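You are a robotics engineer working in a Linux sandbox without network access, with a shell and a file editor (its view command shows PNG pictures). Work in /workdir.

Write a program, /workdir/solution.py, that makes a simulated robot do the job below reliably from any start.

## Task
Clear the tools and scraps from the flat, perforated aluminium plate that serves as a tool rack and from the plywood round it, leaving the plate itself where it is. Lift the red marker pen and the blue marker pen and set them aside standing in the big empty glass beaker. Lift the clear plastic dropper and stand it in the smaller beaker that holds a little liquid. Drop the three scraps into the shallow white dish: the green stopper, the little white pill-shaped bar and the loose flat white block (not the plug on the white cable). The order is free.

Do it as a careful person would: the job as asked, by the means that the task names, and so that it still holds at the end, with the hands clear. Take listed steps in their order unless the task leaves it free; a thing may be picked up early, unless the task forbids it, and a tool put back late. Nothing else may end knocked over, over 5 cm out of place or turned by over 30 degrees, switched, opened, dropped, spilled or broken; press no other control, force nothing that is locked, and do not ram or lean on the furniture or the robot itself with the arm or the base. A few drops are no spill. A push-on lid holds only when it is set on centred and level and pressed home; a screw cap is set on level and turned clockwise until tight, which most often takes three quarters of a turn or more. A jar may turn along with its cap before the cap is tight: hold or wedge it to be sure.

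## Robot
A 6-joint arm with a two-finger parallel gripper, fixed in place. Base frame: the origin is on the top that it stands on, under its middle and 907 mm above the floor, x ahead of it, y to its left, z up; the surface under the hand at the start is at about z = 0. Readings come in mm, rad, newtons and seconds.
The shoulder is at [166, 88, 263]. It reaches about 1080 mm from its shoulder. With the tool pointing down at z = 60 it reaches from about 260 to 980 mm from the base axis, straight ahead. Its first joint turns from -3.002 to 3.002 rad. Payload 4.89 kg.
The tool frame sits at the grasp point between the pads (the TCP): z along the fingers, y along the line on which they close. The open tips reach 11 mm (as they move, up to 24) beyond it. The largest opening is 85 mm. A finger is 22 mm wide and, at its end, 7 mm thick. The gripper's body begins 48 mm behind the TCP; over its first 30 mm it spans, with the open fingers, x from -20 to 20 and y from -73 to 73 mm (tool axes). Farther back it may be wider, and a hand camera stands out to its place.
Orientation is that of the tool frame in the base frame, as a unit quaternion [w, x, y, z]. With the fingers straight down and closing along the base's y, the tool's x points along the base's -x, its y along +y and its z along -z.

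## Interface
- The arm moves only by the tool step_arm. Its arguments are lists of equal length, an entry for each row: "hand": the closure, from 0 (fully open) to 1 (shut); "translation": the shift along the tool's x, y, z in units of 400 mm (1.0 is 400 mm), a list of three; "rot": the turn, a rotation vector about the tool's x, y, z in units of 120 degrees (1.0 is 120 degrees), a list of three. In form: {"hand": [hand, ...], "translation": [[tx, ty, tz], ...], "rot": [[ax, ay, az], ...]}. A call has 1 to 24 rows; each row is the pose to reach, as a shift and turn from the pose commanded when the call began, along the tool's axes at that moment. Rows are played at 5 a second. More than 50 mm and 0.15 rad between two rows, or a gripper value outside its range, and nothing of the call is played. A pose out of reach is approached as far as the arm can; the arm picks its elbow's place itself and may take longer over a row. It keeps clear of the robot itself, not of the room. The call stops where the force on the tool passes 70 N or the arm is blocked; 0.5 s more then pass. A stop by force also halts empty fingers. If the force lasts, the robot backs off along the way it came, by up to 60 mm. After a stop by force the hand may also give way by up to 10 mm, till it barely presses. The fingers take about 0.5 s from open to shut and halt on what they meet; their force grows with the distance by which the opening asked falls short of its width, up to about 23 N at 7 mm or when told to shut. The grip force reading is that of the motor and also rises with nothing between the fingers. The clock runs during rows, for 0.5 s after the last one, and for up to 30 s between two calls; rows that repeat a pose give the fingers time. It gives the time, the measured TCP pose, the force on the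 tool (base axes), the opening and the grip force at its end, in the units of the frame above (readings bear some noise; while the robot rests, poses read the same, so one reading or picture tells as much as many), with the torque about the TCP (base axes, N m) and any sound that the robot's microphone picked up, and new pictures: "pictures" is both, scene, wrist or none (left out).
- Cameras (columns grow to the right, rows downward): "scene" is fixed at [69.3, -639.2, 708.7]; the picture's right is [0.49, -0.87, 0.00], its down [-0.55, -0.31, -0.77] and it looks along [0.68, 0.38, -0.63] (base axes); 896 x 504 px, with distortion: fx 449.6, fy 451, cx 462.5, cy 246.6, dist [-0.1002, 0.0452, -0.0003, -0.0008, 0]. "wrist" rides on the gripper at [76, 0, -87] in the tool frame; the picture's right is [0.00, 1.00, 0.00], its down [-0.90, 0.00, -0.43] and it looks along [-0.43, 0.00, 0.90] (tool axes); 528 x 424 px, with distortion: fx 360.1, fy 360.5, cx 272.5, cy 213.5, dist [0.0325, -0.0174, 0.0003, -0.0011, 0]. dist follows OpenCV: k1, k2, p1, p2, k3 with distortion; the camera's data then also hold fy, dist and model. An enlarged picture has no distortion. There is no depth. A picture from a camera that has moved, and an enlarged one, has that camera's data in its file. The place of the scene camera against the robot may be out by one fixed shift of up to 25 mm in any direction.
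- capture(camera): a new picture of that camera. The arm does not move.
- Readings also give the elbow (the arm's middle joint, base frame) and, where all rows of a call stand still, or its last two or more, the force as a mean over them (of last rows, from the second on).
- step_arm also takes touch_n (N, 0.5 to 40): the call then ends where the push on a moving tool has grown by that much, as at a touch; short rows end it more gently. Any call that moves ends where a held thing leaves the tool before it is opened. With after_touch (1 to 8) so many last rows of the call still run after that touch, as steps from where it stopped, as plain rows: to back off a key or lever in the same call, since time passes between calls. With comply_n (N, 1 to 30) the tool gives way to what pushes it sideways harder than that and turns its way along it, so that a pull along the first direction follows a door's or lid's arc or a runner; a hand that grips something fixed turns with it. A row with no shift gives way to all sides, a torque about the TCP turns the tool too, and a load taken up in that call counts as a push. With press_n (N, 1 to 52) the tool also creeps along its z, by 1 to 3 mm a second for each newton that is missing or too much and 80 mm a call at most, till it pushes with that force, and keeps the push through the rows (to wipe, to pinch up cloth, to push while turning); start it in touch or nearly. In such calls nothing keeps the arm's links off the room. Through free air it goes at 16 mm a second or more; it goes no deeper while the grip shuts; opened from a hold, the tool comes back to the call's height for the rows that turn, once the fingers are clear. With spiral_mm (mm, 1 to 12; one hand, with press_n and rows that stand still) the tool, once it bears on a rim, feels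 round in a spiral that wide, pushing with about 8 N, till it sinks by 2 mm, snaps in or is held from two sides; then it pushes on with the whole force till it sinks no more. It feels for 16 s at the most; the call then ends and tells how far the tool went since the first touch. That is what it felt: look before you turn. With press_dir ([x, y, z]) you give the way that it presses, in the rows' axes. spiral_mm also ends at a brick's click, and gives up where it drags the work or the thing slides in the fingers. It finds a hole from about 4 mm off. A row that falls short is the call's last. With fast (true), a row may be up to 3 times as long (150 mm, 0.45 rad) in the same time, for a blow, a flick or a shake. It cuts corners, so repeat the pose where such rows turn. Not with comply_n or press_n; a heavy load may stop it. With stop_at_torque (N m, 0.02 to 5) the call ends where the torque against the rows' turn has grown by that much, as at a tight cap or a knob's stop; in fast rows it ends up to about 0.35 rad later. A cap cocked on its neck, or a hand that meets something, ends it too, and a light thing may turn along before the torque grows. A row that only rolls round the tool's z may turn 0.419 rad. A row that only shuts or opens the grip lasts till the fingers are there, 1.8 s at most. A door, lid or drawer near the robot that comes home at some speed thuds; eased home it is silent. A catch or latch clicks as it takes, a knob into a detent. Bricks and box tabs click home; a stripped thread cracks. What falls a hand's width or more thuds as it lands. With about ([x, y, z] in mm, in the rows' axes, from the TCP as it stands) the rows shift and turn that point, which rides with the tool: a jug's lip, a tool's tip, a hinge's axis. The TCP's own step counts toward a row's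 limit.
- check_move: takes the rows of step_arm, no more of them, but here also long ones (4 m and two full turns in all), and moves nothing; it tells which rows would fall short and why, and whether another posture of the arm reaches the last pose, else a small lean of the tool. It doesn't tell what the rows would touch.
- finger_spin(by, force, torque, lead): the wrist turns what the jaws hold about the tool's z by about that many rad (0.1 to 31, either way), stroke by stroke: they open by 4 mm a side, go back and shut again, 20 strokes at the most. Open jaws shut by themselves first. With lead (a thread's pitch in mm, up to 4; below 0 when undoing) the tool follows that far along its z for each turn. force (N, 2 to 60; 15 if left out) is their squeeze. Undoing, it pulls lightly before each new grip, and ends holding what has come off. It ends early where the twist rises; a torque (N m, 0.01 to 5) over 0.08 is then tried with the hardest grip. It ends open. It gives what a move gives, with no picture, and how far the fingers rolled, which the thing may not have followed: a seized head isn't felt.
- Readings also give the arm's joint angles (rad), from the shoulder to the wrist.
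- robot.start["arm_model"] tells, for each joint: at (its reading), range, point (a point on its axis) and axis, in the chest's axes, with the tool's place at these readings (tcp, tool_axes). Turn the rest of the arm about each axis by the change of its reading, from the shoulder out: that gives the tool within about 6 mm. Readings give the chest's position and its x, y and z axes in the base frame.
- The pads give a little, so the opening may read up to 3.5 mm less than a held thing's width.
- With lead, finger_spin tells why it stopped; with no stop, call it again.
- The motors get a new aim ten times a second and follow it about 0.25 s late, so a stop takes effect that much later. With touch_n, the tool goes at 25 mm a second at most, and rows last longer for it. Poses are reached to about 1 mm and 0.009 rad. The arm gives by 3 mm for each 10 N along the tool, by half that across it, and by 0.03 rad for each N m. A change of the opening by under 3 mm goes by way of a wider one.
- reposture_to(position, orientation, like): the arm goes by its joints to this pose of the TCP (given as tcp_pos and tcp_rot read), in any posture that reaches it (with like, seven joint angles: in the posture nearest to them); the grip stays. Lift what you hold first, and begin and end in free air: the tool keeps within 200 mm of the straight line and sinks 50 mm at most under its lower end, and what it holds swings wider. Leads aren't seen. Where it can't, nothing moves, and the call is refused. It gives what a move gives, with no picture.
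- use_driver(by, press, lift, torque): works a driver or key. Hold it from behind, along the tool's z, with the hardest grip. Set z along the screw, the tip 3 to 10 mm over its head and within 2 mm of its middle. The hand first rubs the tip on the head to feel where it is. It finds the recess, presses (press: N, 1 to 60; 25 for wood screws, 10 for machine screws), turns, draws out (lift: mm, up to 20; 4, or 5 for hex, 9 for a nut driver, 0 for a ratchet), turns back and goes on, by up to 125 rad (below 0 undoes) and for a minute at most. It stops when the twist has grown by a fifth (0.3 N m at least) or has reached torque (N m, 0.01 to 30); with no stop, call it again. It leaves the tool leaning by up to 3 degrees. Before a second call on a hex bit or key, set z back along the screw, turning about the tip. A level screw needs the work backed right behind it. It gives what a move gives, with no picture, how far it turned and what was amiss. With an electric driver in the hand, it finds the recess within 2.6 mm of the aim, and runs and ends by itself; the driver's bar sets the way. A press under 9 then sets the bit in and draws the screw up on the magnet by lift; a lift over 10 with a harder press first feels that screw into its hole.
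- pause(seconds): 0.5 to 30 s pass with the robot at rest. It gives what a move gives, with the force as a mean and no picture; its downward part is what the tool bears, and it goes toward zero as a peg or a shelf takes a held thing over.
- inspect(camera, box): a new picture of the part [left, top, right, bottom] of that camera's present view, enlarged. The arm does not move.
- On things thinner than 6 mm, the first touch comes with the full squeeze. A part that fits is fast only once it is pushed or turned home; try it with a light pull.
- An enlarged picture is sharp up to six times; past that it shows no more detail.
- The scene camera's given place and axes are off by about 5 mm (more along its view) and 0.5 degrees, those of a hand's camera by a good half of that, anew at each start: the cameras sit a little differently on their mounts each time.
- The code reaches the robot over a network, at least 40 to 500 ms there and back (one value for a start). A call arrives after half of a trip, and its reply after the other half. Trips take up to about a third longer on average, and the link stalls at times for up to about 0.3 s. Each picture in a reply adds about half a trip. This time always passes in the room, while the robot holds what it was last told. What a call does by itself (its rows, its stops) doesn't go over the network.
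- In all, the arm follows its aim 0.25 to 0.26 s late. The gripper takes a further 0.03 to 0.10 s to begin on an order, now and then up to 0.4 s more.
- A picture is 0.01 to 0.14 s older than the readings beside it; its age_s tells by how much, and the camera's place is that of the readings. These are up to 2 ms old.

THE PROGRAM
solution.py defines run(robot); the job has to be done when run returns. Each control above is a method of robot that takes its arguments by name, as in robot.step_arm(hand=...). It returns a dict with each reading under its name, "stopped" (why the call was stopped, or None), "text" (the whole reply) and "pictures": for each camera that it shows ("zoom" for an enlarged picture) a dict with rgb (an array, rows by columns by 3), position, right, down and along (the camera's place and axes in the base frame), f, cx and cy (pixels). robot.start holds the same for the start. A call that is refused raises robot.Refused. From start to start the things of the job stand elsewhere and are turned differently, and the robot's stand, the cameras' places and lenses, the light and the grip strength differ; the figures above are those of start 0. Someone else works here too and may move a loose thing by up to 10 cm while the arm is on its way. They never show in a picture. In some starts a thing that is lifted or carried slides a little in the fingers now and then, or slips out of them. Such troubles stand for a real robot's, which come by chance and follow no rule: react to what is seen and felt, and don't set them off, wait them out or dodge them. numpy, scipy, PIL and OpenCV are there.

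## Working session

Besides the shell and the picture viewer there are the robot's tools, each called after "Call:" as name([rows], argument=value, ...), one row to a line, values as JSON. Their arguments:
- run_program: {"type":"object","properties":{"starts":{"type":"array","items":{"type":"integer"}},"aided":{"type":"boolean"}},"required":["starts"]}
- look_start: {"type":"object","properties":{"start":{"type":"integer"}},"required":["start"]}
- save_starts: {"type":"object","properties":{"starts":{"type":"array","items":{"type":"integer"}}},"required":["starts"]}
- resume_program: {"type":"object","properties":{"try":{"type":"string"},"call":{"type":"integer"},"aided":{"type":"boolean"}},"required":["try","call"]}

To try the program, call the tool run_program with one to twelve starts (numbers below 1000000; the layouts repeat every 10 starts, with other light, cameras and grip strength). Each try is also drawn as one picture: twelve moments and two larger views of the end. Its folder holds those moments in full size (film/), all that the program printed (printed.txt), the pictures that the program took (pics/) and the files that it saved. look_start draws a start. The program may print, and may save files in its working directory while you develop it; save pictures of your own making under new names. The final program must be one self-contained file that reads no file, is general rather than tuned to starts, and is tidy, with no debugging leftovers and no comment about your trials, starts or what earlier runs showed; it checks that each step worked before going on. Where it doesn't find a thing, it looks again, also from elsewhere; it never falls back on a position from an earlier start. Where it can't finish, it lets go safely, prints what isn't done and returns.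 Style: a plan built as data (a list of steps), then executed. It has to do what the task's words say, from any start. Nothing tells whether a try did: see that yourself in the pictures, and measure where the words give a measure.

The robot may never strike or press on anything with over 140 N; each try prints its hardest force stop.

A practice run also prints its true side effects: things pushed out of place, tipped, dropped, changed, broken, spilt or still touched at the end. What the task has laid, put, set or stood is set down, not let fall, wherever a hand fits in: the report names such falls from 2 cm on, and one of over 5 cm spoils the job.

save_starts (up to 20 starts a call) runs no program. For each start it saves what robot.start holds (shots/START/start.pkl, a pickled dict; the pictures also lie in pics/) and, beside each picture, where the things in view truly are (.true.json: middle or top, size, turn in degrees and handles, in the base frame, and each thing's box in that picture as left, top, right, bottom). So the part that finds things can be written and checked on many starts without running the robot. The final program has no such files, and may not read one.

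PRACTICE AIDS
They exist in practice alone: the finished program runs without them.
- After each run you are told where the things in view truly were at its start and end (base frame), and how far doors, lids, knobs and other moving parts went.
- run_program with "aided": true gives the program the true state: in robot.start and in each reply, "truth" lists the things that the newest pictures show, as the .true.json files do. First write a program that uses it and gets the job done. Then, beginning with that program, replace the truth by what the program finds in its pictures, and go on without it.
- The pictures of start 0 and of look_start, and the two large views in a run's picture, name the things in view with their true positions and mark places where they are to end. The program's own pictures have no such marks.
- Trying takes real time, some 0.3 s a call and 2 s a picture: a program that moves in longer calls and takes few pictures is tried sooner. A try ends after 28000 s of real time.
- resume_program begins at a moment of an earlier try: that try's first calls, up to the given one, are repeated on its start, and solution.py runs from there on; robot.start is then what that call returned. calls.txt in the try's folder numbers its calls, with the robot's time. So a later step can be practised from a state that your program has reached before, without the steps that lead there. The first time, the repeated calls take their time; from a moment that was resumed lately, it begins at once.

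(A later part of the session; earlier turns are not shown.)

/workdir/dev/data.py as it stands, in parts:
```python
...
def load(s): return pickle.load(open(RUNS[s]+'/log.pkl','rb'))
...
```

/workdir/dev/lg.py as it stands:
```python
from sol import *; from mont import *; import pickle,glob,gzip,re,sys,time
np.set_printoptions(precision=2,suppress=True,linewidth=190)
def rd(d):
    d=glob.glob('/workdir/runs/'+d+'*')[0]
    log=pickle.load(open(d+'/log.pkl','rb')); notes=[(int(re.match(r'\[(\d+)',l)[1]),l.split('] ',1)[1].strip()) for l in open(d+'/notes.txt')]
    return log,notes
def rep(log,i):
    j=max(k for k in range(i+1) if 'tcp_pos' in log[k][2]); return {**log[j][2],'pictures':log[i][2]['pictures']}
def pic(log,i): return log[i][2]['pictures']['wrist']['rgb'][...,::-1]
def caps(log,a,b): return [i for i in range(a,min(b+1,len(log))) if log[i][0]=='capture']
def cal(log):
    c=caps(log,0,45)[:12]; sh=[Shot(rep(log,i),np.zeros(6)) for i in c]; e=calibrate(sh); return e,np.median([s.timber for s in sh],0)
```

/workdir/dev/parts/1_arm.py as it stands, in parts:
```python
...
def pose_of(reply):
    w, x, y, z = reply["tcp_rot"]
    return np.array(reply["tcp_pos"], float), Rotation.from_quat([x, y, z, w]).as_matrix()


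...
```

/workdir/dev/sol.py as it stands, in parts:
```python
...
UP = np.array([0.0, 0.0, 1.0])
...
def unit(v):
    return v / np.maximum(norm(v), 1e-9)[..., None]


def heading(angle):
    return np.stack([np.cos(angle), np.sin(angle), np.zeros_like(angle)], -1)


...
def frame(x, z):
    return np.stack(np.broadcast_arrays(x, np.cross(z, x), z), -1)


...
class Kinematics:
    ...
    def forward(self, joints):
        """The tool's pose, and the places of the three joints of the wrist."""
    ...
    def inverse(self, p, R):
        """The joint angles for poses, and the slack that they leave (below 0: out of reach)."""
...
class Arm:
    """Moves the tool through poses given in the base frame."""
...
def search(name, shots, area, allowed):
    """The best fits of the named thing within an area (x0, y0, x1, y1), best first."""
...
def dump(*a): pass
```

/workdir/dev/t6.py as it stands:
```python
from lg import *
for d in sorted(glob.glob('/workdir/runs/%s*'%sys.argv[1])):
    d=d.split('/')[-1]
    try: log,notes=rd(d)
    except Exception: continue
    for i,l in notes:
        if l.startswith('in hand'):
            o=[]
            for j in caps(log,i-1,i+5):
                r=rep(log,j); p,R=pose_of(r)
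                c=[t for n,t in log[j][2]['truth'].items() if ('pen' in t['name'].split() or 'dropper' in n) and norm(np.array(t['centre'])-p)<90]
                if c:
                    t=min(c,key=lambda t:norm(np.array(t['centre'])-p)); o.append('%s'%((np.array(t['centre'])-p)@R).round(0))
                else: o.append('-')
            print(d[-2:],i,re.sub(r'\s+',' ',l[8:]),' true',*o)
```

View /workdir/dev/m0.png

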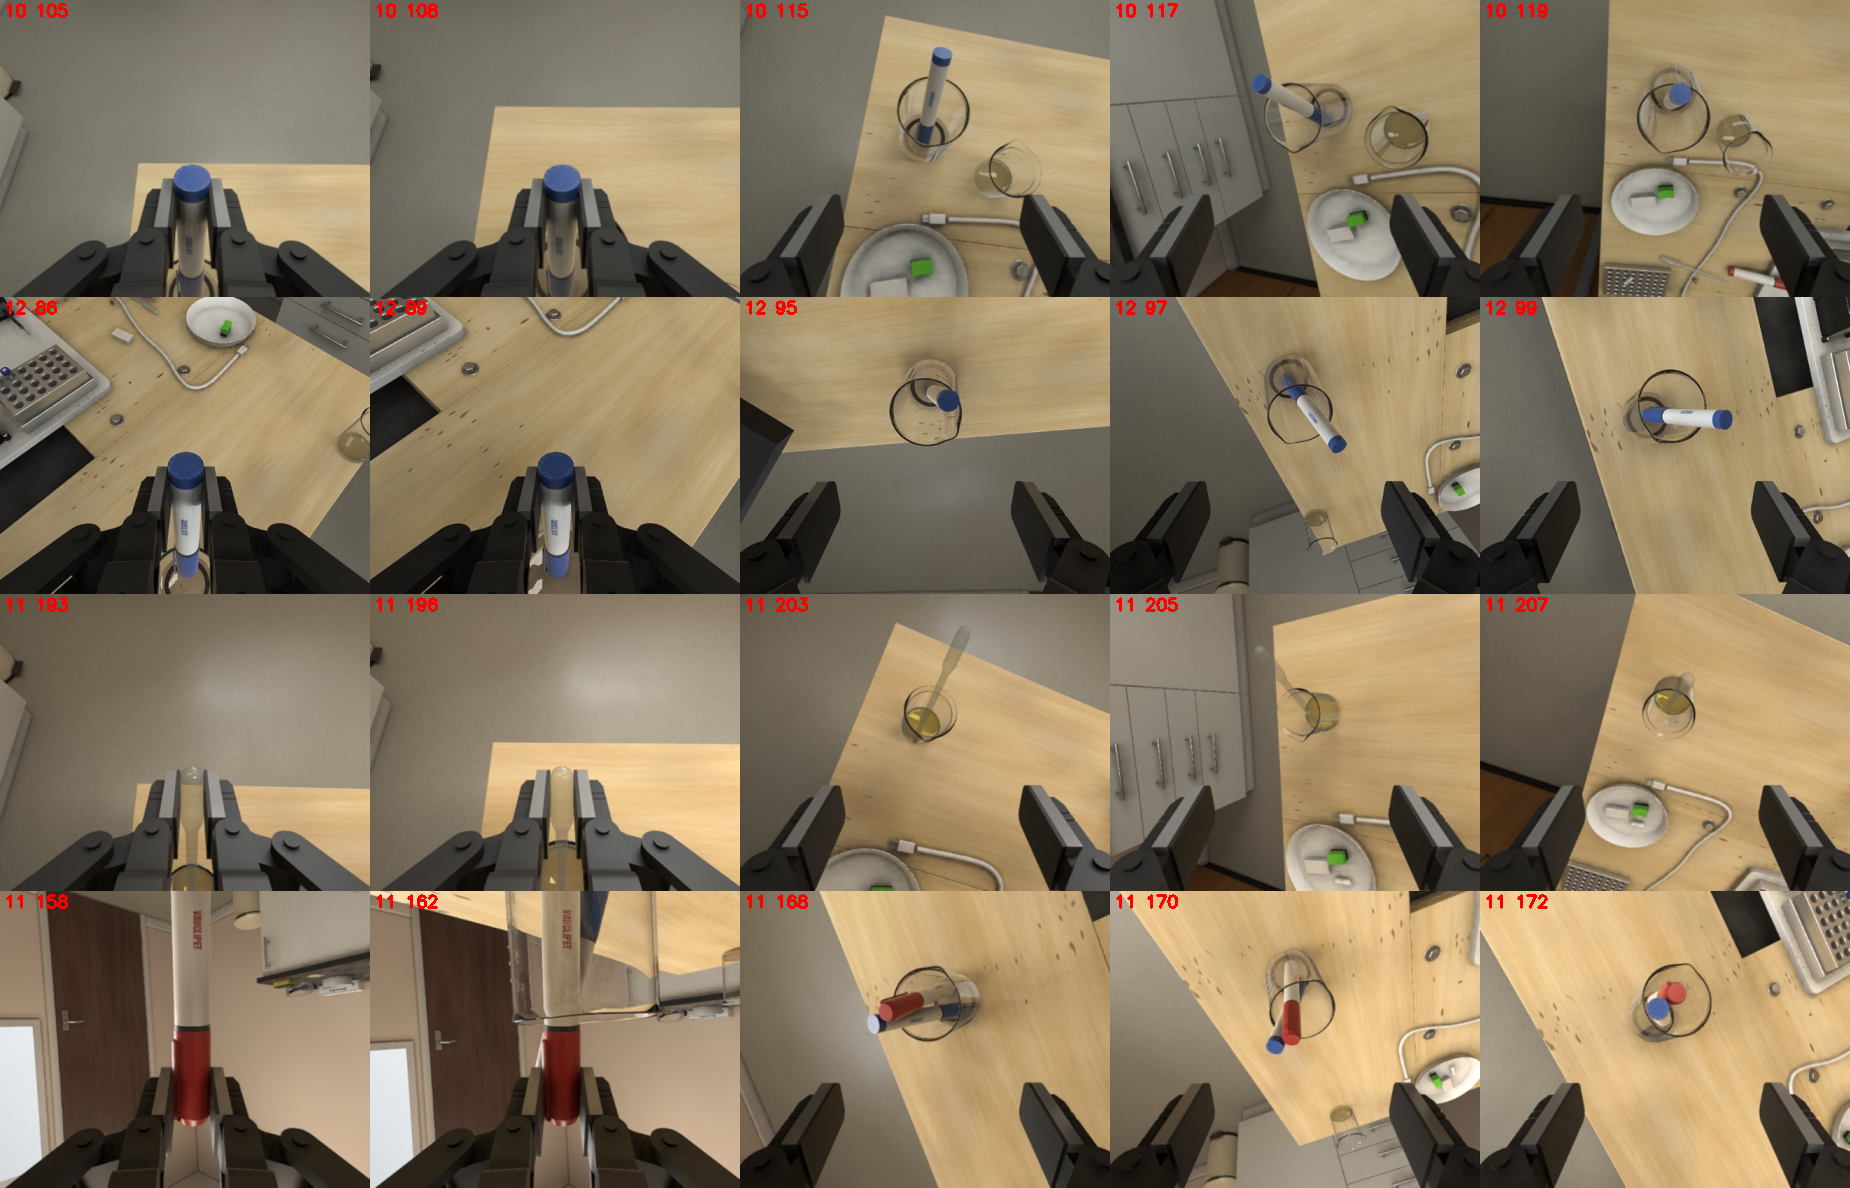

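```bash
cd /workdir/dev; sed -i "s/for n,t in log\[j\]\[2\]\['truth'\].items() if ('pen' in t\['name'\].split() or 'dropper' in n)/for t in log[j][2]['truth'] if t['name'] in ('marker pen','dropper')/" t6.py; python t6.py 007; python - <<'E'
from lg import *
for s in (10,11,12,14,15,16,18,19):
    log,notes=rd('007_start%d'%s); p=log[0][2]['pictures']['wrist']; print(s,p['f'],p['cx'],p['cy'],p['rgb'].shape, (p['position']-pose_of(log[0][2])[0])@pose_of(log[0][2])[1],p['along']@pose_of(log[0][2])[1])
log,notes=rd('007_start11'); print([t for t in log[193][2]['truth'] if t['name']=='dropper'])
E
```

```text
10 103 [-48.3 0. 31.3] [ 0.97 -0. -0.26] -> [-51. 0.3 15.5] [ 1. -0. 0.03] 0.36  true [-49.  -2.  32.] [-49.  -2.  32.] [-49.  -1.  32.] [-49.  -2.  31.]
10 137 [-47.4 0. 32.8] [ 0.97 0. -0.24] -> [-45.5 -0.1 34.3] [ 0.96 0. -0.27] 0.43  true [-47.   1.  36.] [-47.   1.  36.] [-47.   1.  36.]
10 173 [-56.5 -0. 36.9] [-0.97 0. 0.25] -> [-44.1 -0. 52.6] [-0.86 -0. 0.51] 0.53  true [-57.   1.  37.] [-57.   1.  37.] [-57.   1.  37.] [-57.   1.  37.]
11 122 [-48.5 -0. 31.4] [ 0.97 0. -0.25] -> [-46.1 -0.9 30. ] [ 0.97 0.01 -0.24] 0.43  true [-49.  -2.  32.] [-49.  -2.  32.] [-48.  -1.  32.] [-48.  -1.  32.]
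11 156 [49.4 -0. 31.6] [ 0.97 -0. 0.25] -> [47.1 -0.6 36.7] [ 0.94 -0.01 0.34] 0.52  true [50. -1. 30.] [50. -1. 31.] [50. -1. 30.]
11 191 [-57.9 0. 35.2] [-0.97 0. 0.25] -> [-49. -0. 47.9] [-0.89 0. 0.46] 0.48  true [-61.  -0.  29.] [-61.  -0.  29.] [-60.  -0.  29.] [-60.  -0.  28.]
12 84 [-48.1 -0. 31.5] [ 0.97 0. -0.26] -> [-41.5 -1.7 30.8] [ 0.97 0.02 -0.23] 0.44  true [-48.  -1.  33.] [-47.  -1.  33.] [-47.  -2.  37.] [-48.  -1.  36.]
12 118 [-49.1 0. 31.6] [ 0.97 0. -0.25] -> [-49.7 -1.3 19.4] [ 1. 0.01 -0. ] 0.37  true [-46.  -1.  41.] [-46.  -1.  42.]
14 102 [-49.7 -0. 31.8] [ 0.97 -0. -0.26] -> [-51.6 0.1 19.9] [ 1. -0. -0.05] 0.37  true [-50.  -1.  31.] [-51.  -1.  32.] [-51.  -1.  32.] [-50.  -2.  32.]
14 147 [-52.9 0. 26.4] [-0.99 -0. 0.14] -> [-40.8 -0. 25.3] [-0.99 0. 0.11] 0.37  true [-54.  -0.  24.] [-54.  -0.  24.] [-54.  -1.  24.] [-53.   0.  23.]
15 122 [-48.8 0. 31. ] [ 0.97 -0. -0.25] -> [-44.4 0. 28.7] [ 0.98 -0. -0.21] 0.37  true [-49.  -2.  31.] [-49.  -2.  31.] [-50.  -2.  31.] [-49.  -1.  32.]
15 156 [-50.1 0. 31.3] [ 0.97 -0. -0.24] -> [-44.8 0.1 28.5] [ 0.99 -0. -0.17] 0.37  true [-50.  -1.  31.] [-51.  -2.  31.] [-50.  -1.  31.]
15 192 [-59.2 -0. 35.3] [-0.97 0. 0.24] -> [-52.1 -0.2 46.3] [-0.91 0. 0.42] 0.49  true [-61.   1.  32.] [-62.   0.  32.] [-61.  -0.  32.] [-61.  -0.  32.]
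16 122 [-48.9 -0. 31.2] [ 0.97 -0. -0.26] -> [-50.8 0.6 18.3] [ 1. -0. -0.02] 0.37  true [-50.  -1.  31.] [-50.  -1.  31.] [-50.  -2.  31.] [-50.  -2.  31.]
16 168 [-54.7 0. 33.9] [-0.98 -0. 0.22] -> [-54.8 -0.2 33.4] [-0.98 -0.01 0.21] 0.43  true [-56.   0.  31.] [-56.   0.  31.] [-56.   0.  32.] [-56.   1.  31.]
18 123 [-49.2 -0. 31.6] [ 0.97 -0. -0.25] -> [-46. -0.3 29.8] [ 0.98 -0. -0.2 ] 0.37  true [-50.  -1.  32.] [-50.  -1.  32.] [-50.  -2.  32.] [-50.  -1.  32.]
18 158 [-44.6 -0. 29.8] [ 0.97 0. -0.24] -> [-44. -1.6 28.8] [ 0.97 0.02 -0.23] 0.41  true [-45.  -2.  30.] [-45.  -2.  30.] [-45.  -1.  29.]
18 196 [-58.5 0. 37.2] [-0.97 -0. 0.25] -> [-48.6 -0.2 50.2] [-0.89 -0. 0.47] 0.52  true [-59.  -2.  37.] [-59.  -2.  37.] [-59.  -1.  37.] [-59.  -2.  37.]
19 85 [-48.4 0. 30. ] [ 0.97 0. -0.24] -> [-42.4 -0.2 27.6] [ 0.98 0. -0.18] 0.42  true [-49.  -1.  29.] [-49.  -1.  29.] [-49.  -1.  30.] [-48.  -2.  30.]
19 119 [-49.8 0. 31.7] [ 0.97 0. -0.25] -> [-44.9 -0.5 29. ] [ 0.99 0.01 -0.17] 0.38  true [-50.  -2.  30.] [-50.  -2.  30.] [-51.  -1.  30.]
19 155 [-59.5 -0. 43.4] [-0.96 -0. 0.29] -> [-51.2 0.3 54.6] [-0.88 0. 0.47] 0.49  true [-60.   2.  42.] [-60.   2.  42.] [-60.   2.  43.] [-60.   1.  42.]
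10 360.1 272.5 213.5 (424, 528, 3) [ 76.8   0.3 -86.1] [-0.43 -0.    0.9 ]
11 360.1 272.5 213.5 (424, 528, 3) [ 76.7  -0.2 -86.4] [-0.43 -0.    0.9 ]
12 360.1 272.5 213.5 (424, 528, 3) [ 76.2  -0.1 -86.2] [-0.43 -0.    0.9 ]
14 360.1 272.5 213.5 (424, 528, 3) [ 76.5   0.2 -85.9] [-0.43 -0.    0.9 ]
15 360.1 272.5 213.5 (424, 528, 3) [ 76.2  -0.4 -86.2] [-0.43 -0.    0.9 ]
16 360.1 272.5 213.5 (424, 528, 3) [ 76.8   0.2 -86.2] [-0.43 -0.    0.9 ]
18 360.1 272.5 213.5 (424, 528, 3) [ 76.1  -0.4 -86.1] [-0.43 -0.    0.9 ]
19 360.1 272.5 213.5 (424, 528, 3) [ 75.8  -0.1 -86.3] [-0.43  0.    0.9 ]
[{'name': 'dropper', 'centre': [545.0, -648.0, 167.0], 'size': [155.0, 13.0, 14.0], 'yaw': 45.0, 'tilt': 57, 'foot_top_z': [98.0, 236.0]}]
```

```bash
cd /workdir; cp solution.py dev/wrapper.py; cat > solution.py <<'E'
import sys,pickle; sys.path.insert(0,'/workdir/dev')
from sol import *
def run(robot):
    arm=Arm(robot); k=arm.kinematics; rng=np.random.default_rng(1); out=[]
    p0,R0=arm.pose; q0=arm.joints
    while len(out)<260:
        p=rng.uniform((200,-660,120),(600,-230,290)); t=rng.uniform(.7,1.35); a=rng.uniform(-np.pi,np.pi)
        z=heading(a)*np.sin(t)-UP*np.cos(t); x=unit(UP-z*z[2])*rng.choice([1,1,-1]); R=frame(x,z)
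        q,s=k.inverse(p,R)
        if s<0.03: continue
        P,RR,_=k.forward(q0+(q-q0)*np.linspace(0,1,25)[1:,None])
        try: r=robot.check_move(hand=[0.8]*24,translation=((P-p0)@R0/400).tolist(),rot=(Rotation.from_matrix(R0.T@RR).as_rotvec()/np.radians(120)).tolist())
        except robot.Refused as e: r={'text':'REFUSED '+str(e)}
        out.append((p,R,q,r))
    pickle.dump((q0,out),open('log.pkl','wb'))
E
```

```text
(no output)
```

Call:
run_program(starts=[12], aided=true)

```text
start 12: the program ran to its end; ended at 38 s after 260 calls; force stops 0; side effects: none; picture: runs/008_start12/film.png
truly, at the start (base frame, mm): marker pen middle [848.0, -205.0, 21.0], turned 45.0 degrees; lab beaker middle [272.0, -318.0, 48.0], turned 92.0 degrees; marker pen middle [824.0, -336.0, 9.0], turned -102.0 degrees; dropper middle [811.0, -210.0, 7.0], turned 45.0 degrees; small beaker middle [450.0, -572.0, 37.0], turned -56.0 degrees; green tube stopper middle [887.0, -224.0, 22.0], turned -27.0 degrees; weighing boat middle [728.0, -389.0, 10.0], turned -45.0 degrees; white ptfe spacer middle [697.0, -198.0, 4.0], turned -122.0 degrees; large stir bar middle [971.0, -244.0, 4.0], turned -146.0 degrees
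truly, at the end (base frame, mm): marker pen middle [848.0, -205.0, 21.0], turned 45.0 degrees; lab beaker middle [272.0, -318.0, 48.0], turned 92.0 degrees; marker pen middle [824.0, -336.0, 9.0], turned -102.0 degrees; dropper middle [811.0, -210.0, 7.0], turned 45.0 degrees; small beaker middle [450.0, -572.0, 37.0], turned -56.0 degrees; green tube stopper middle [887.0, -224.0, 22.0], turned -27.0 degrees; weighing boat middle [728.0, -389.0, 10.0], turned -45.0 degrees; white ptfe spacer middle [697.0, -198.0, 4.0], turned -122.0 degrees; large stir bar middle [971.0, -244.0, 4.0], turned -146.0 degrees
```

```bash
cd /workdir/dev; cp wrapper.py ../solution.py; python - <<'E'
from lg import *; import collections
q0,out=pickle.load(open(glob.glob('/workdir/runs/008*')[0]+'/log.pkl','rb'))
print(collections.Counter(re.sub(r'[-\d.]+','N',r['text'])[:150] for *_,r in out).most_common(6))
good=[o for o in out if 'short' not in o[3]['text']]; bad=[o for o in out if 'short' in o[3]['text']]
print(len(good),len(bad),good[0][3] if good else '',bad[0][3])
for p,R,q,r in bad[:40]:
    m=re.search(r'row (\d+)',r['text']); a=int(m[1])/24 if m else 1
    print(m and m[1],(q0+(q-q0)*a),'body' in r['text'], 'pitch %.2f'%((q0+(q-q0)*a)@[0,1,1,-1,0,0]))
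Q=np.array([o[2] for o in good]); print(Q.min(0),Q.max(0))
E
```

```text
[('every row is in reach', 222), ('would fall short: row N (row N: joint N at its end (N is at the shoulder); short by N mm and N rad; another posture of the arm reaches the last pose)', 7), ('would fall short: row N, N, N, N, N, N (row N: joint N at its end (N is at the shoulder); short by N mm and N rad; another posture of the arm reaches ', 5), ('would fall short: row N, N, N (row N: joint N at its end (N is at the shoulder); short by N mm and N rad; another posture of the arm reaches the last ', 5), ('would fall short: row N, N, N, N, N, N, N (row N: joint N at its end (N is at the shoulder); short by N mm and N rad; another posture of the arm reach', 5), ('would fall short: row N, N, N, N, N (row N: joint N at its end (N is at the shoulder); short by N mm and N rad; another posture of the arm reaches the', 4)]
222 38 {'stopped': None, 'text': 'every row is in reach', 'every row is in reach': '', 'truth': [{'name': 'marker pen', 'centre': [848.0, -205.0, 21.0], 'size': [135.0, 20.0, 18.0], 'yaw': 45.0, 'tilt': 0, 'foot_top_z': [12.0, 30.0]}, {'name': 'lab beaker', 'centre': [272.0, -318.0, 48.0], 'size': [75.0, 71.0, 95.0], 'yaw': 92.0, 'tilt': 0, 'foot_top_z': [0.0, 95.0]}, {'name': 'marker pen', 'centre': [824.0, -336.0, 9.0], 'size': [135.0, 20.0, 18.0], 'yaw': -102.0, 'tilt': 0, 'foot_top_z': [0.0, 18.0]}, {'name': 'dropper', 'centre': [811.0, -210.0, 7.0], 'size': [155.0, 13.0, 14.0], 'yaw': 45.0, 'tilt': 0, 'foot_top_z': [0.0, 14.0]}, {'name': 'small beaker', 'centre': [450.0, -572.0, 37.0], 'size': [57.0, 56.0, 73.0], 'yaw': -56.0, 'tilt': 0, 'foot_top_z': [0.0, 73.0]}, {'name': 'green tube stopper', 'centre': [887.0, -224.0, 22.0], 'size': [14.0, 24.0, 19.0], 'yaw': -27.0, 'tilt': 0, 'foot_top_z':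 [12.0, 31.0]}, {'name': 'weighing boat', 'centre': [728.0, -389.0, 10.0], 'size': [136.0, 133.0, 19.0], 'yaw': -45.0, 'tilt': 0, 'foot_top_z': [0.0, 19.0]}, {'name': 'white ptfe spacer', 'centre': [697.0, -198.0, 4.0], 'size': [40.0, 20.0, 8.0], 'yaw': -122.0, 'tilt': 0, 'foot_top_z': [0.0, 8.0]}, {'name': 'large stir bar', 'centre': [971.0, -244.0, 4.0], 'size': [25.0, 9.0, 9.0], 'yaw': -146.0, 'tilt': 0, 'foot_top_z': [0.0, 9.0]}], 'pictures': {}} {'stopped': None, 'text': "would fall short: row 13, 14, 15, 16, 17, 18, 19, 20, 21, 22, 23, 24 (row 13: the arm would meet the robot's body; short by 9.0 mm and 0.105 rad; no clear posture reaches the last pose from here; it does with the tool turned by [-0.07, 0.017, -0.244] rad about the base axes)", 'would fall short': "row 13, 14, 15, 16, 17, 18, 19, 20, 21, 22, 23, 24 (row 13: the arm would meet the robot's body; short by 9.0 mm and 0.105 rad; no clear posture reaches the last pose from here; it does with the tool turned by [-0.07, 0.017, -0.244] rad about the base axes)", 'truth': [{'name': 'marker pen', 'centre': [848.0, -205.0, 21.0], 'size': [135.0, 20.0, 18.0], 'yaw': 45.0, 'tilt': 0, 'foot_top_z': [12.0, 30.0]}, {'name': 'lab beaker', 'centre': [272.0, -318.0, 48.0], 'size': [75.0, 71.0, 95.0], 'yaw': 92.0, 'tilt': 0, 'foot_top_z': [0.0, 95.0]}, {'name': 'marker pen', 'centre': [824.0, -336.0, 9.0], 'size': [135.0, 20.0, 18.0], 'yaw': -102.0, 'tilt': 0, 'foot_top_z': [0.0, 18.0]}, {'name': 'dropper', 'centre': [811.0, -210.0, 7.0], 'size': [155.0, 13.0, 14.0], 'yaw': 45.0, 'tilt': 0, 'foot_top_z': [0.0, 14.0]}, {'name': 'small beaker', 'centre': [450.0, -572.0, 37.0], 'size': [57.0, 56.0, 73.0], 'yaw': -56.0, 'tilt': 0, 'foot_top_z': [0.0, 73.0]}, {'name': 'green tube stopper', 'centre': [887.0, -224.0, 22.0], 'size':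 [14.0, 24.0, 19.0], 'yaw': -27.0, 'tilt': 0, 'foot_top_z': [12.0, 31.0]}, {'name': 'weighing boat', 'centre': [728.0, -389.0, 10.0], 'size': [136.0, 133.0, 19.0], 'yaw': -45.0, 'tilt': 0, 'foot_top_z': [0.0, 19.0]}, {'name': 'white ptfe spacer', 'centre': [697.0, -198.0, 4.0], 'size': [40.0, 20.0, 8.0], 'yaw': -122.0, 'tilt': 0, 'foot_top_z': [0.0, 8.0]}, {'name': 'large stir bar', 'centre': [971.0, -244.0, 4.0], 'size': [25.0, 9.0, 9.0], 'yaw': -146.0, 'tilt': 0, 'foot_top_z': [0.0, 9.0]}], 'pictures': {}}
13 [-1.94 -0.11  2.14  1.46  1.07 -0.45] True pitch 0.57
20 [-1.52  0.26  2.16  2.92  1.07  1.79] False pitch -0.50
19 [-1.67  0.67  2.31  3.66  0.91  1.73] False pitch -0.68
24 [-1.05  0.5   1.43  1.39  2.23  2.36] False pitch 0.55
23 [-1.39  0.72  1.62  2.73  0.73  1.94] False pitch -0.40
21 [-1.18  0.24  2.22  2.98  1.19  2.08] False pitch -0.52
19 [-1.42  0.6   2.12  3.44  1.16  1.89] False pitch -0.73
22 [-1.01  0.18  2.4   3.23  1.19  2.35] False pitch -0.65
22 [-0.9   0.96  0.83  1.05  1.93  2.44] False pitch 0.75
21 [-1.29  0.64  1.69  3.07  1.05  2.16] False pitch -0.74
20 [-1.19  0.36  2.51  3.47  1.31  2.08] False pitch -0.59
20 [-1.26  0.87  1.6   3.39  1.15  2.17] False pitch -0.92
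18 [-1.63  0.24  2.09  2.84  1.32  1.7 ] False pitch -0.52
19 [-1.73  0.69  2.28  3.65  0.91  1.73] False pitch -0.69
24 [-1.56  0.06  2.27  2.36  0.73  1.61] False pitch -0.03
18 [-1.41  0.54  1.9   3.06  1.4   1.83] False pitch -0.61
18 [-1.49  0.38  1.93  2.92  1.33  1.76] False pitch -0.61
24 [-0.84  0.35  2.06  1.65  2.13  2.63] False pitch 0.76
21 [-1.13  0.34  2.01  1.54  1.99  2.27] False pitch 0.81
22 [-1.04  0.54  1.62  1.19  2.08  2.49] False pitch 0.97
21 [-1.83  0.59  1.98  2.83  0.66  1.48] False pitch -0.25
18 [-1.46  0.59  1.91  3.13  1.32  1.78] False pitch -0.63
19 [-1.43  0.53  2.16  3.44  1.25  1.96] False pitch -0.75
24 [-1.63  0.28  2.27  2.52  0.76  1.53] False pitch 0.03
23 [-0.98  0.23  2.35  3.24  1.05  2.41] False pitch -0.66
23 [-1.16  0.81  1.18  1.53  2.13  2.16] False pitch 0.46
22 [-1.38  0.74  2.43  3.85  0.76  2.13] False pitch -0.69
23 [-0.9   0.86  1.41  2.67  2.58 -2.02] True pitch -0.40
18 [-1.48  0.33  1.87  2.72  1.42  1.81] False pitch -0.52
23 [-1.13  0.71  1.18  1.37  2.18  2.21] False pitch 0.52
24 [-1.87  0.19  2.52  2.06  0.71 -2.36] True pitch 0.65
20 [-1.21  0.47  1.98  3.06  1.26  2.05] False pitch -0.61
24 [-1.61  0.49  2.44  2.98  0.59  1.63] False pitch -0.05
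24 [-0.78  0.72  1.34  1.15  2.13  2.75] False pitch 0.91
24 [-1.43  0.57  1.67  2.44  0.86  1.87] False pitch -0.20
22 [-1.18  0.24  2.3   3.27  0.92  2.24] False pitch -0.74
19 [-1.37  0.42  2.04  3.08  1.36  1.97] False pitch -0.62
23 [-0.67  0.5   2.02  3.07  2.59  0.84] True pitch -0.54
[-1.9  -0.25  0.32  0.28  0.5  -2.9 ] [-0.31  1.35  2.74  4.6   2.64  2.71]
```

```bash
cd /workdir/dev && wc -l parts/*.py && cat parts/0_head.py parts/1_arm.py
```

```text
   35 parts/0_head.py
  225 parts/1_arm.py
  129 parts/2_vis.py
  261 parts/3_fit.py
  134 parts/4_map.py
  148 parts/5_plan.py
  314 parts/6_job.py
 1246 total
"""Clears the tool rack: the pens and the dropper are stood in their beakers, the scraps laid in the dish.

All things are found with the hand camera, by fitting their shapes to pictures from several sides. The same
pictures give a height map, against which grasps, ways and placings are planned. Lengths are in mm.
"""
from collections import namedtuple
from dataclasses import dataclass, replace
from itertools import product

import cv2
import numpy as np
from scipy import ndimage
from scipy.spatial.transform import Rotation, Slerp

Step = namedtuple("Step", "action thing place spot", defaults=[None])

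# A spot is given from the dish's middle: away from the robot, and to the left.
PLAN = [
    Step("lay", "stopper", "dish", (-18, -19)),
    Step("lay", "block", "dish", (20, 0)),
    Step("lay", "bar", "dish", (-18, 19)),
    Step("stand", "blue pen", "big beaker"),
    Step("stand", "red pen", "big beaker"),
    Step("stand", "dropper", "small beaker"),
]

# The plan is gone through in rounds; each accepts a grasp up to this cost, so that crowded things wait for their neighbours.
ROUNDS = (3, 12, 20, 30, 30, 30)

# Views of the whole bench: the camera's place, and the place that it looks at.
SURVEY = [((330, -380, 450), (370, -420), 0), ((470, -570, 450), (490, -530), 90), ((620, -420, 430), (670, -380), -90),
          ((700, -320, 380), (780, -260), 150), ((720, -250, 400), (810, -290), 0), ((640, -130, 420), (700, -190), 90),
          ((690, -140, 400), (700, -20), 60), ((560, -170, 410), (600, -50), -30), ((470, -230, 430), (530, -200), -90)]
BENCH = (150, -720, 1040, 0)

RANDOM = np.random.default_rng(0)
UP = np.array([0.0, 0.0, 1.0])
CAMERA_AT = np.array([76.0, 0.0, -87.0])
CAMERA_PITCH = np.arctan2(0.43, 0.903)
WIDEST = 85.0


class Setback(Exception):
    """A step went wrong in a way that another attempt may mend."""


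# ---------------------------------------------------------------- geometry

def norm(v):
    return np.linalg.norm(v, axis=-1)


def dot(a, b):
    return (a * b).sum(-1)


def unit(v):
    return v / np.maximum(norm(v), 1e-9)[..., None]


def heading(angle):
    return np.stack([np.cos(angle), np.sin(angle), np.zeros_like(angle)], -1)


def bearing(v):
    return np.arctan2(v[..., 1], v[..., 0])


def turn(vector):
    return Rotation.from_rotvec(vector).as_matrix()


def frame(x, z):
    return np.stack(np.broadcast_arrays(x, np.cross(z, x), z), -1)


def carried(points, p, R):
    """Points of the tool frame, in the room, for one pose or for many."""
    return points @ np.swapaxes(R, -1, -2) + p[..., None, :]


def circle(radius, z=0.0, first=0.0, last=2 * np.pi, count=12):
    return heading(np.linspace(first, last, count, endpoint=False)) * radius + UP * z


def lattice(*ranges):
    return np.stack(np.meshgrid(*ranges, indexing="ij"), -1).reshape(-1, len(ranges))


def short(value, wanted):
    """By how much a value falls short of what is wanted."""
    return np.maximum(wanted - value, 0)


def climb(score, start, spread, rounds=9, tries=120):
    """Random search that narrows round its best guesses."""
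    best, scatter = np.array(start, float), np.diag(np.square(spread))
    for _ in range(rounds):
        guesses = RANDOM.multivariate_normal(best, scatter, tries, method="eigh", check_valid="ignore")
        guesses[0] = best
        elite = guesses[np.argsort(-score(guesses))[:tries // 8]]
        scatter = 0.25 * scatter + 0.75 * (elite - best).T @ (elite - best) / len(elite)
        best = elite.mean(0)
    finalists = np.array([best, elite[0]])
    values = score(finalists)
    return finalists[values.argmax()], values.max()


def best_within(score, low, high, tries=1500, seeds=3):
    """The best parameters between two bounds: wide sampling, then a climb from the best samples."""
    low, high = np.array(low, float), np.array(high, float)
    guesses = RANDOM.uniform(low, high, (tries, len(low)))

    def bounded(values):
        inside = values.clip(low, high)
        return score(inside) - norm((values - inside) / (high - low))
    results = [climb(bounded, guess, (high - low) / 8, 12) for guess in guesses[np.argsort(-score(guesses))[:seeds]]]
    best, value = max(results, key=lambda result: result[1])
    return best.clip(low, high), value


# ---------------------------------------------------------------- the arm and its hand

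def tip_depth(gap):
    """How far the fingertips reach beyond the TCP at this opening."""
    return np.sqrt(57.5 ** 2 - (gap / 2 - 5.7) ** 2) - 33.0


# One finger as boxes (low corner, high corner), measured from the inner edge of its tip.
FINGER = np.array([[(-11, 0, -38), (11, 7.5, 0)], [(-11, 7.5, -38), (11, 14, -10)],
                   [(-14, 0, -54), (14, 19, -33)], [(-20, -6, -80), (20, 38, -51)]], float)
FINGER_POINTS = np.vstack([lattice(*map(np.linspace, *box, (5, 3, 3))) for box in FINGER])
BODY_POINTS = np.vstack([circle(44, z, count=16) for z in (-60, -80, -105, -135, -170, -205)]
                        + [lattice((58, 82, 106), (-24, 0, 24), (-124, -100, -76))])
JOINT_POINTS = np.vstack([circle(65, -45, count=8), circle(30, -70, count=4)])  # the underside of a wrist joint


def on_fingers(points, gap):
    """Points given on one finger, on both of them in the tool frame, for one opening or for many."""
    shift = np.stack([np.zeros_like(gap), gap / 2, tip_depth(gap)], -1)[..., None, :]
    return np.concatenate([points + shift, (points + shift) * [1, -1, 1]], -2)


def under_wrist(joints):
    return (joints[..., None, :] + JOINT_POINTS).reshape(len(joints), -1, 3)


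def pose_of(reply):
    w, x, y, z = reply["tcp_rot"]
    return np.array(reply["tcp_pos"], float), Rotation.from_quat([x, y, z, w]).as_matrix()


def camera_pose(eye, target, azimuth, lead=np.radians(8)):
    """The tool's pose that puts the camera at eye, with the target a little above the picture's middle."""
    along = unit(target - eye)
    right = unit(np.cross(heading(azimuth), along))
    R = frame(np.cross(right, along), along) @ turn([0, CAMERA_PITCH - lead, 0])
    return eye - R @ CAMERA_AT, R


class Kinematics:
    """The arm with its elbow up, in closed form."""

    TURNING = [0, 1, 3, 4, 5, 6]

    def __init__(self, start):
        model = start["arm_model"]
        point, axis, self.limits = (np.array(model[key])[self.TURNING] for key in ("point", "axis", "range"))
        self.origin = point[0] + start["chest position"]
        self.upper, self.fore = (norm(np.cross(point[i + 1] - point[i], axis[1])) for i in (1, 2))
        self.offset = (point[4] - point[0]) @ axis[1]
        self.wrist = abs((point[5] - point[4]) @ axis[4])
        self.hand = (np.array(model["tcp"]) - point[4]) @ axis[5]

    def forward(self, joints):
        """The tool's pose, and the places of the three joints of the wrist."""
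        out, side = heading(joints[..., 0]), heading(joints[..., 0] + np.pi / 2)
        _, q1, q2, q3, q4, q5 = np.moveaxis(joints[..., None], -2, 0)
        pitch = q1 + q2 - q3
        u = np.cos(pitch) * out - np.sin(pitch) * UP
        z = np.cos(q4) * side - np.sin(q4) * (np.sin(pitch) * out + np.cos(pitch) * UP)
        x = -u * np.cos(q5) - np.cross(z, u) * np.sin(q5)
        reach = self.upper * np.sin(q1) + self.fore * np.sin(q1 + q2)
        rise = self.upper * np.cos(q1) + self.fore * np.cos(q1 + q2)
        wrist = np.stack([self.origin + reach * out + rise * UP, self.offset * side, self.wrist * u], -2).cumsum(-2)
        return wrist[..., -1, :] + self.hand * z, frame(x, z), wrist

    def inverse(self, p, R):
        """The joint angles for poses, and the slack that they leave (below 0: out of reach)."""
        x, z = R[..., 0], R[..., 2]
        centre = p - self.hand * z - self.origin
        radius = norm(centre[..., :2])
        q0 = bearing(centre) - np.arcsin(self.offset / np.maximum(radius, self.offset))
        out, side = heading(q0), heading(q0 + np.pi / 2)
        q4 = np.arccos(dot(z, side).clip(-1, 1))
        pitch = np.arctan2(-dot(z, out), -z[..., 2])
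        u = np.cos(pitch)[..., None] * out - np.sin(pitch)[..., None] * UP
        a, b = dot(centre - self.wrist * u, out), (centre - self.wrist * u)[..., 2]
        bend = (a * a + b * b - self.upper ** 2 - self.fore ** 2) / (2 * self.upper * self.fore)
        q2 = np.arccos(bend.clip(-1, 1))
        q1 = np.arctan2(a, b) - np.arctan2(self.fore * np.sin(q2), self.upper + self.fore * np.cos(q2))
        joints = np.stack([q0, q1, q2, q1 + q2 - pitch, q4, np.arctan2(-dot(x, np.cross(z, u)), -dot(x, u))], -1)
        within = np.minimum(joints - self.limits[:, 0], self.limits[:, 1] - joints).min(-1)
        return joints, np.min([within - 0.08, (radius - self.offset - 110) / 200, 2 * (0.97 - abs(bend)), np.sin(q4) - 0.45], 0)

    def slack(self, p, R):
        return self.inverse(p, R)[1]


class Arm:
    """Moves the tool through poses given in the base frame."""

    def __init__(self, robot):
        self.robot, self.reply, self.kinematics = robot, robot.start, Kinematics(robot.start)
        self.closure = 0.0

    @property
    def pose(self):
        return pose_of(self.reply)

    @property
    def gap(self):
        return np.float64(self.reply["finger_gap"])

    @property
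    def joints(self):
        return np.array(self.reply["joint angles"])[Kinematics.TURNING]

    def play(self, places, turns, closures=None, **options):
        """Plays poses row by row. Returns why the arm stopped early, if it did."""
        closures = [self.closure] * len(places) if closures is None else closures
        for first in range(0, len(places), 24):
            (p, R), rows = self.pose, slice(first, first + 24)
            self.reply = self.robot.step_arm(
                hand=[float(closure) for closure in closures[rows]],
                translation=((places[rows] - p) @ R / 400).tolist(),
                rot=(Rotation.from_matrix(R.T @ turns[rows]).as_rotvec() / np.radians(120)).tolist(), **options)
            if self.reply["stopped"]:
                break
        return self.reply["stopped"]

    def follow(self, places, turns, stride, **options):
        """Follows a finely given path, in rows of at most stride mm."""
        angles = Rotation.from_matrix(np.swapaxes(turns[:-1], 1, 2) @ turns[1:]).magnitude()
        effort = np.append(0, np.cumsum(np.maximum(norm(np.diff(places, axis=0)) / stride, angles / 0.12) + 1e-9))
        marks = np.linspace(0, effort[-1], int(np.ceil(effort[-1])) + 1)[1:]
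        marks = np.append(marks, marks[-1])
        rows = np.column_stack([np.interp(marks, effort, column) for column in places.T])
        return self.play(rows, Slerp(effort, Rotation.from_matrix(turns))(marks).as_matrix(), **options)

    def line(self, p, R, stride=25.0, **options):
        """Goes straight to a place, or through several."""
        places = np.vstack([self.pose[0], p])
        return self.follow(places, np.array([self.pose[1]] + [R] * (len(places) - 1)), stride, **options)

    def grip(self, *gaps):
        """Takes the fingers through these openings, with the tool at rest."""
        closures = [min(max(1 - gap / WIDEST, 0), 1) for gap in gaps + gaps[-1:]]
        self.closure = closures[-1]
        self.play(*(np.array([part] * len(closures)) for part in self.pose), closures)
```

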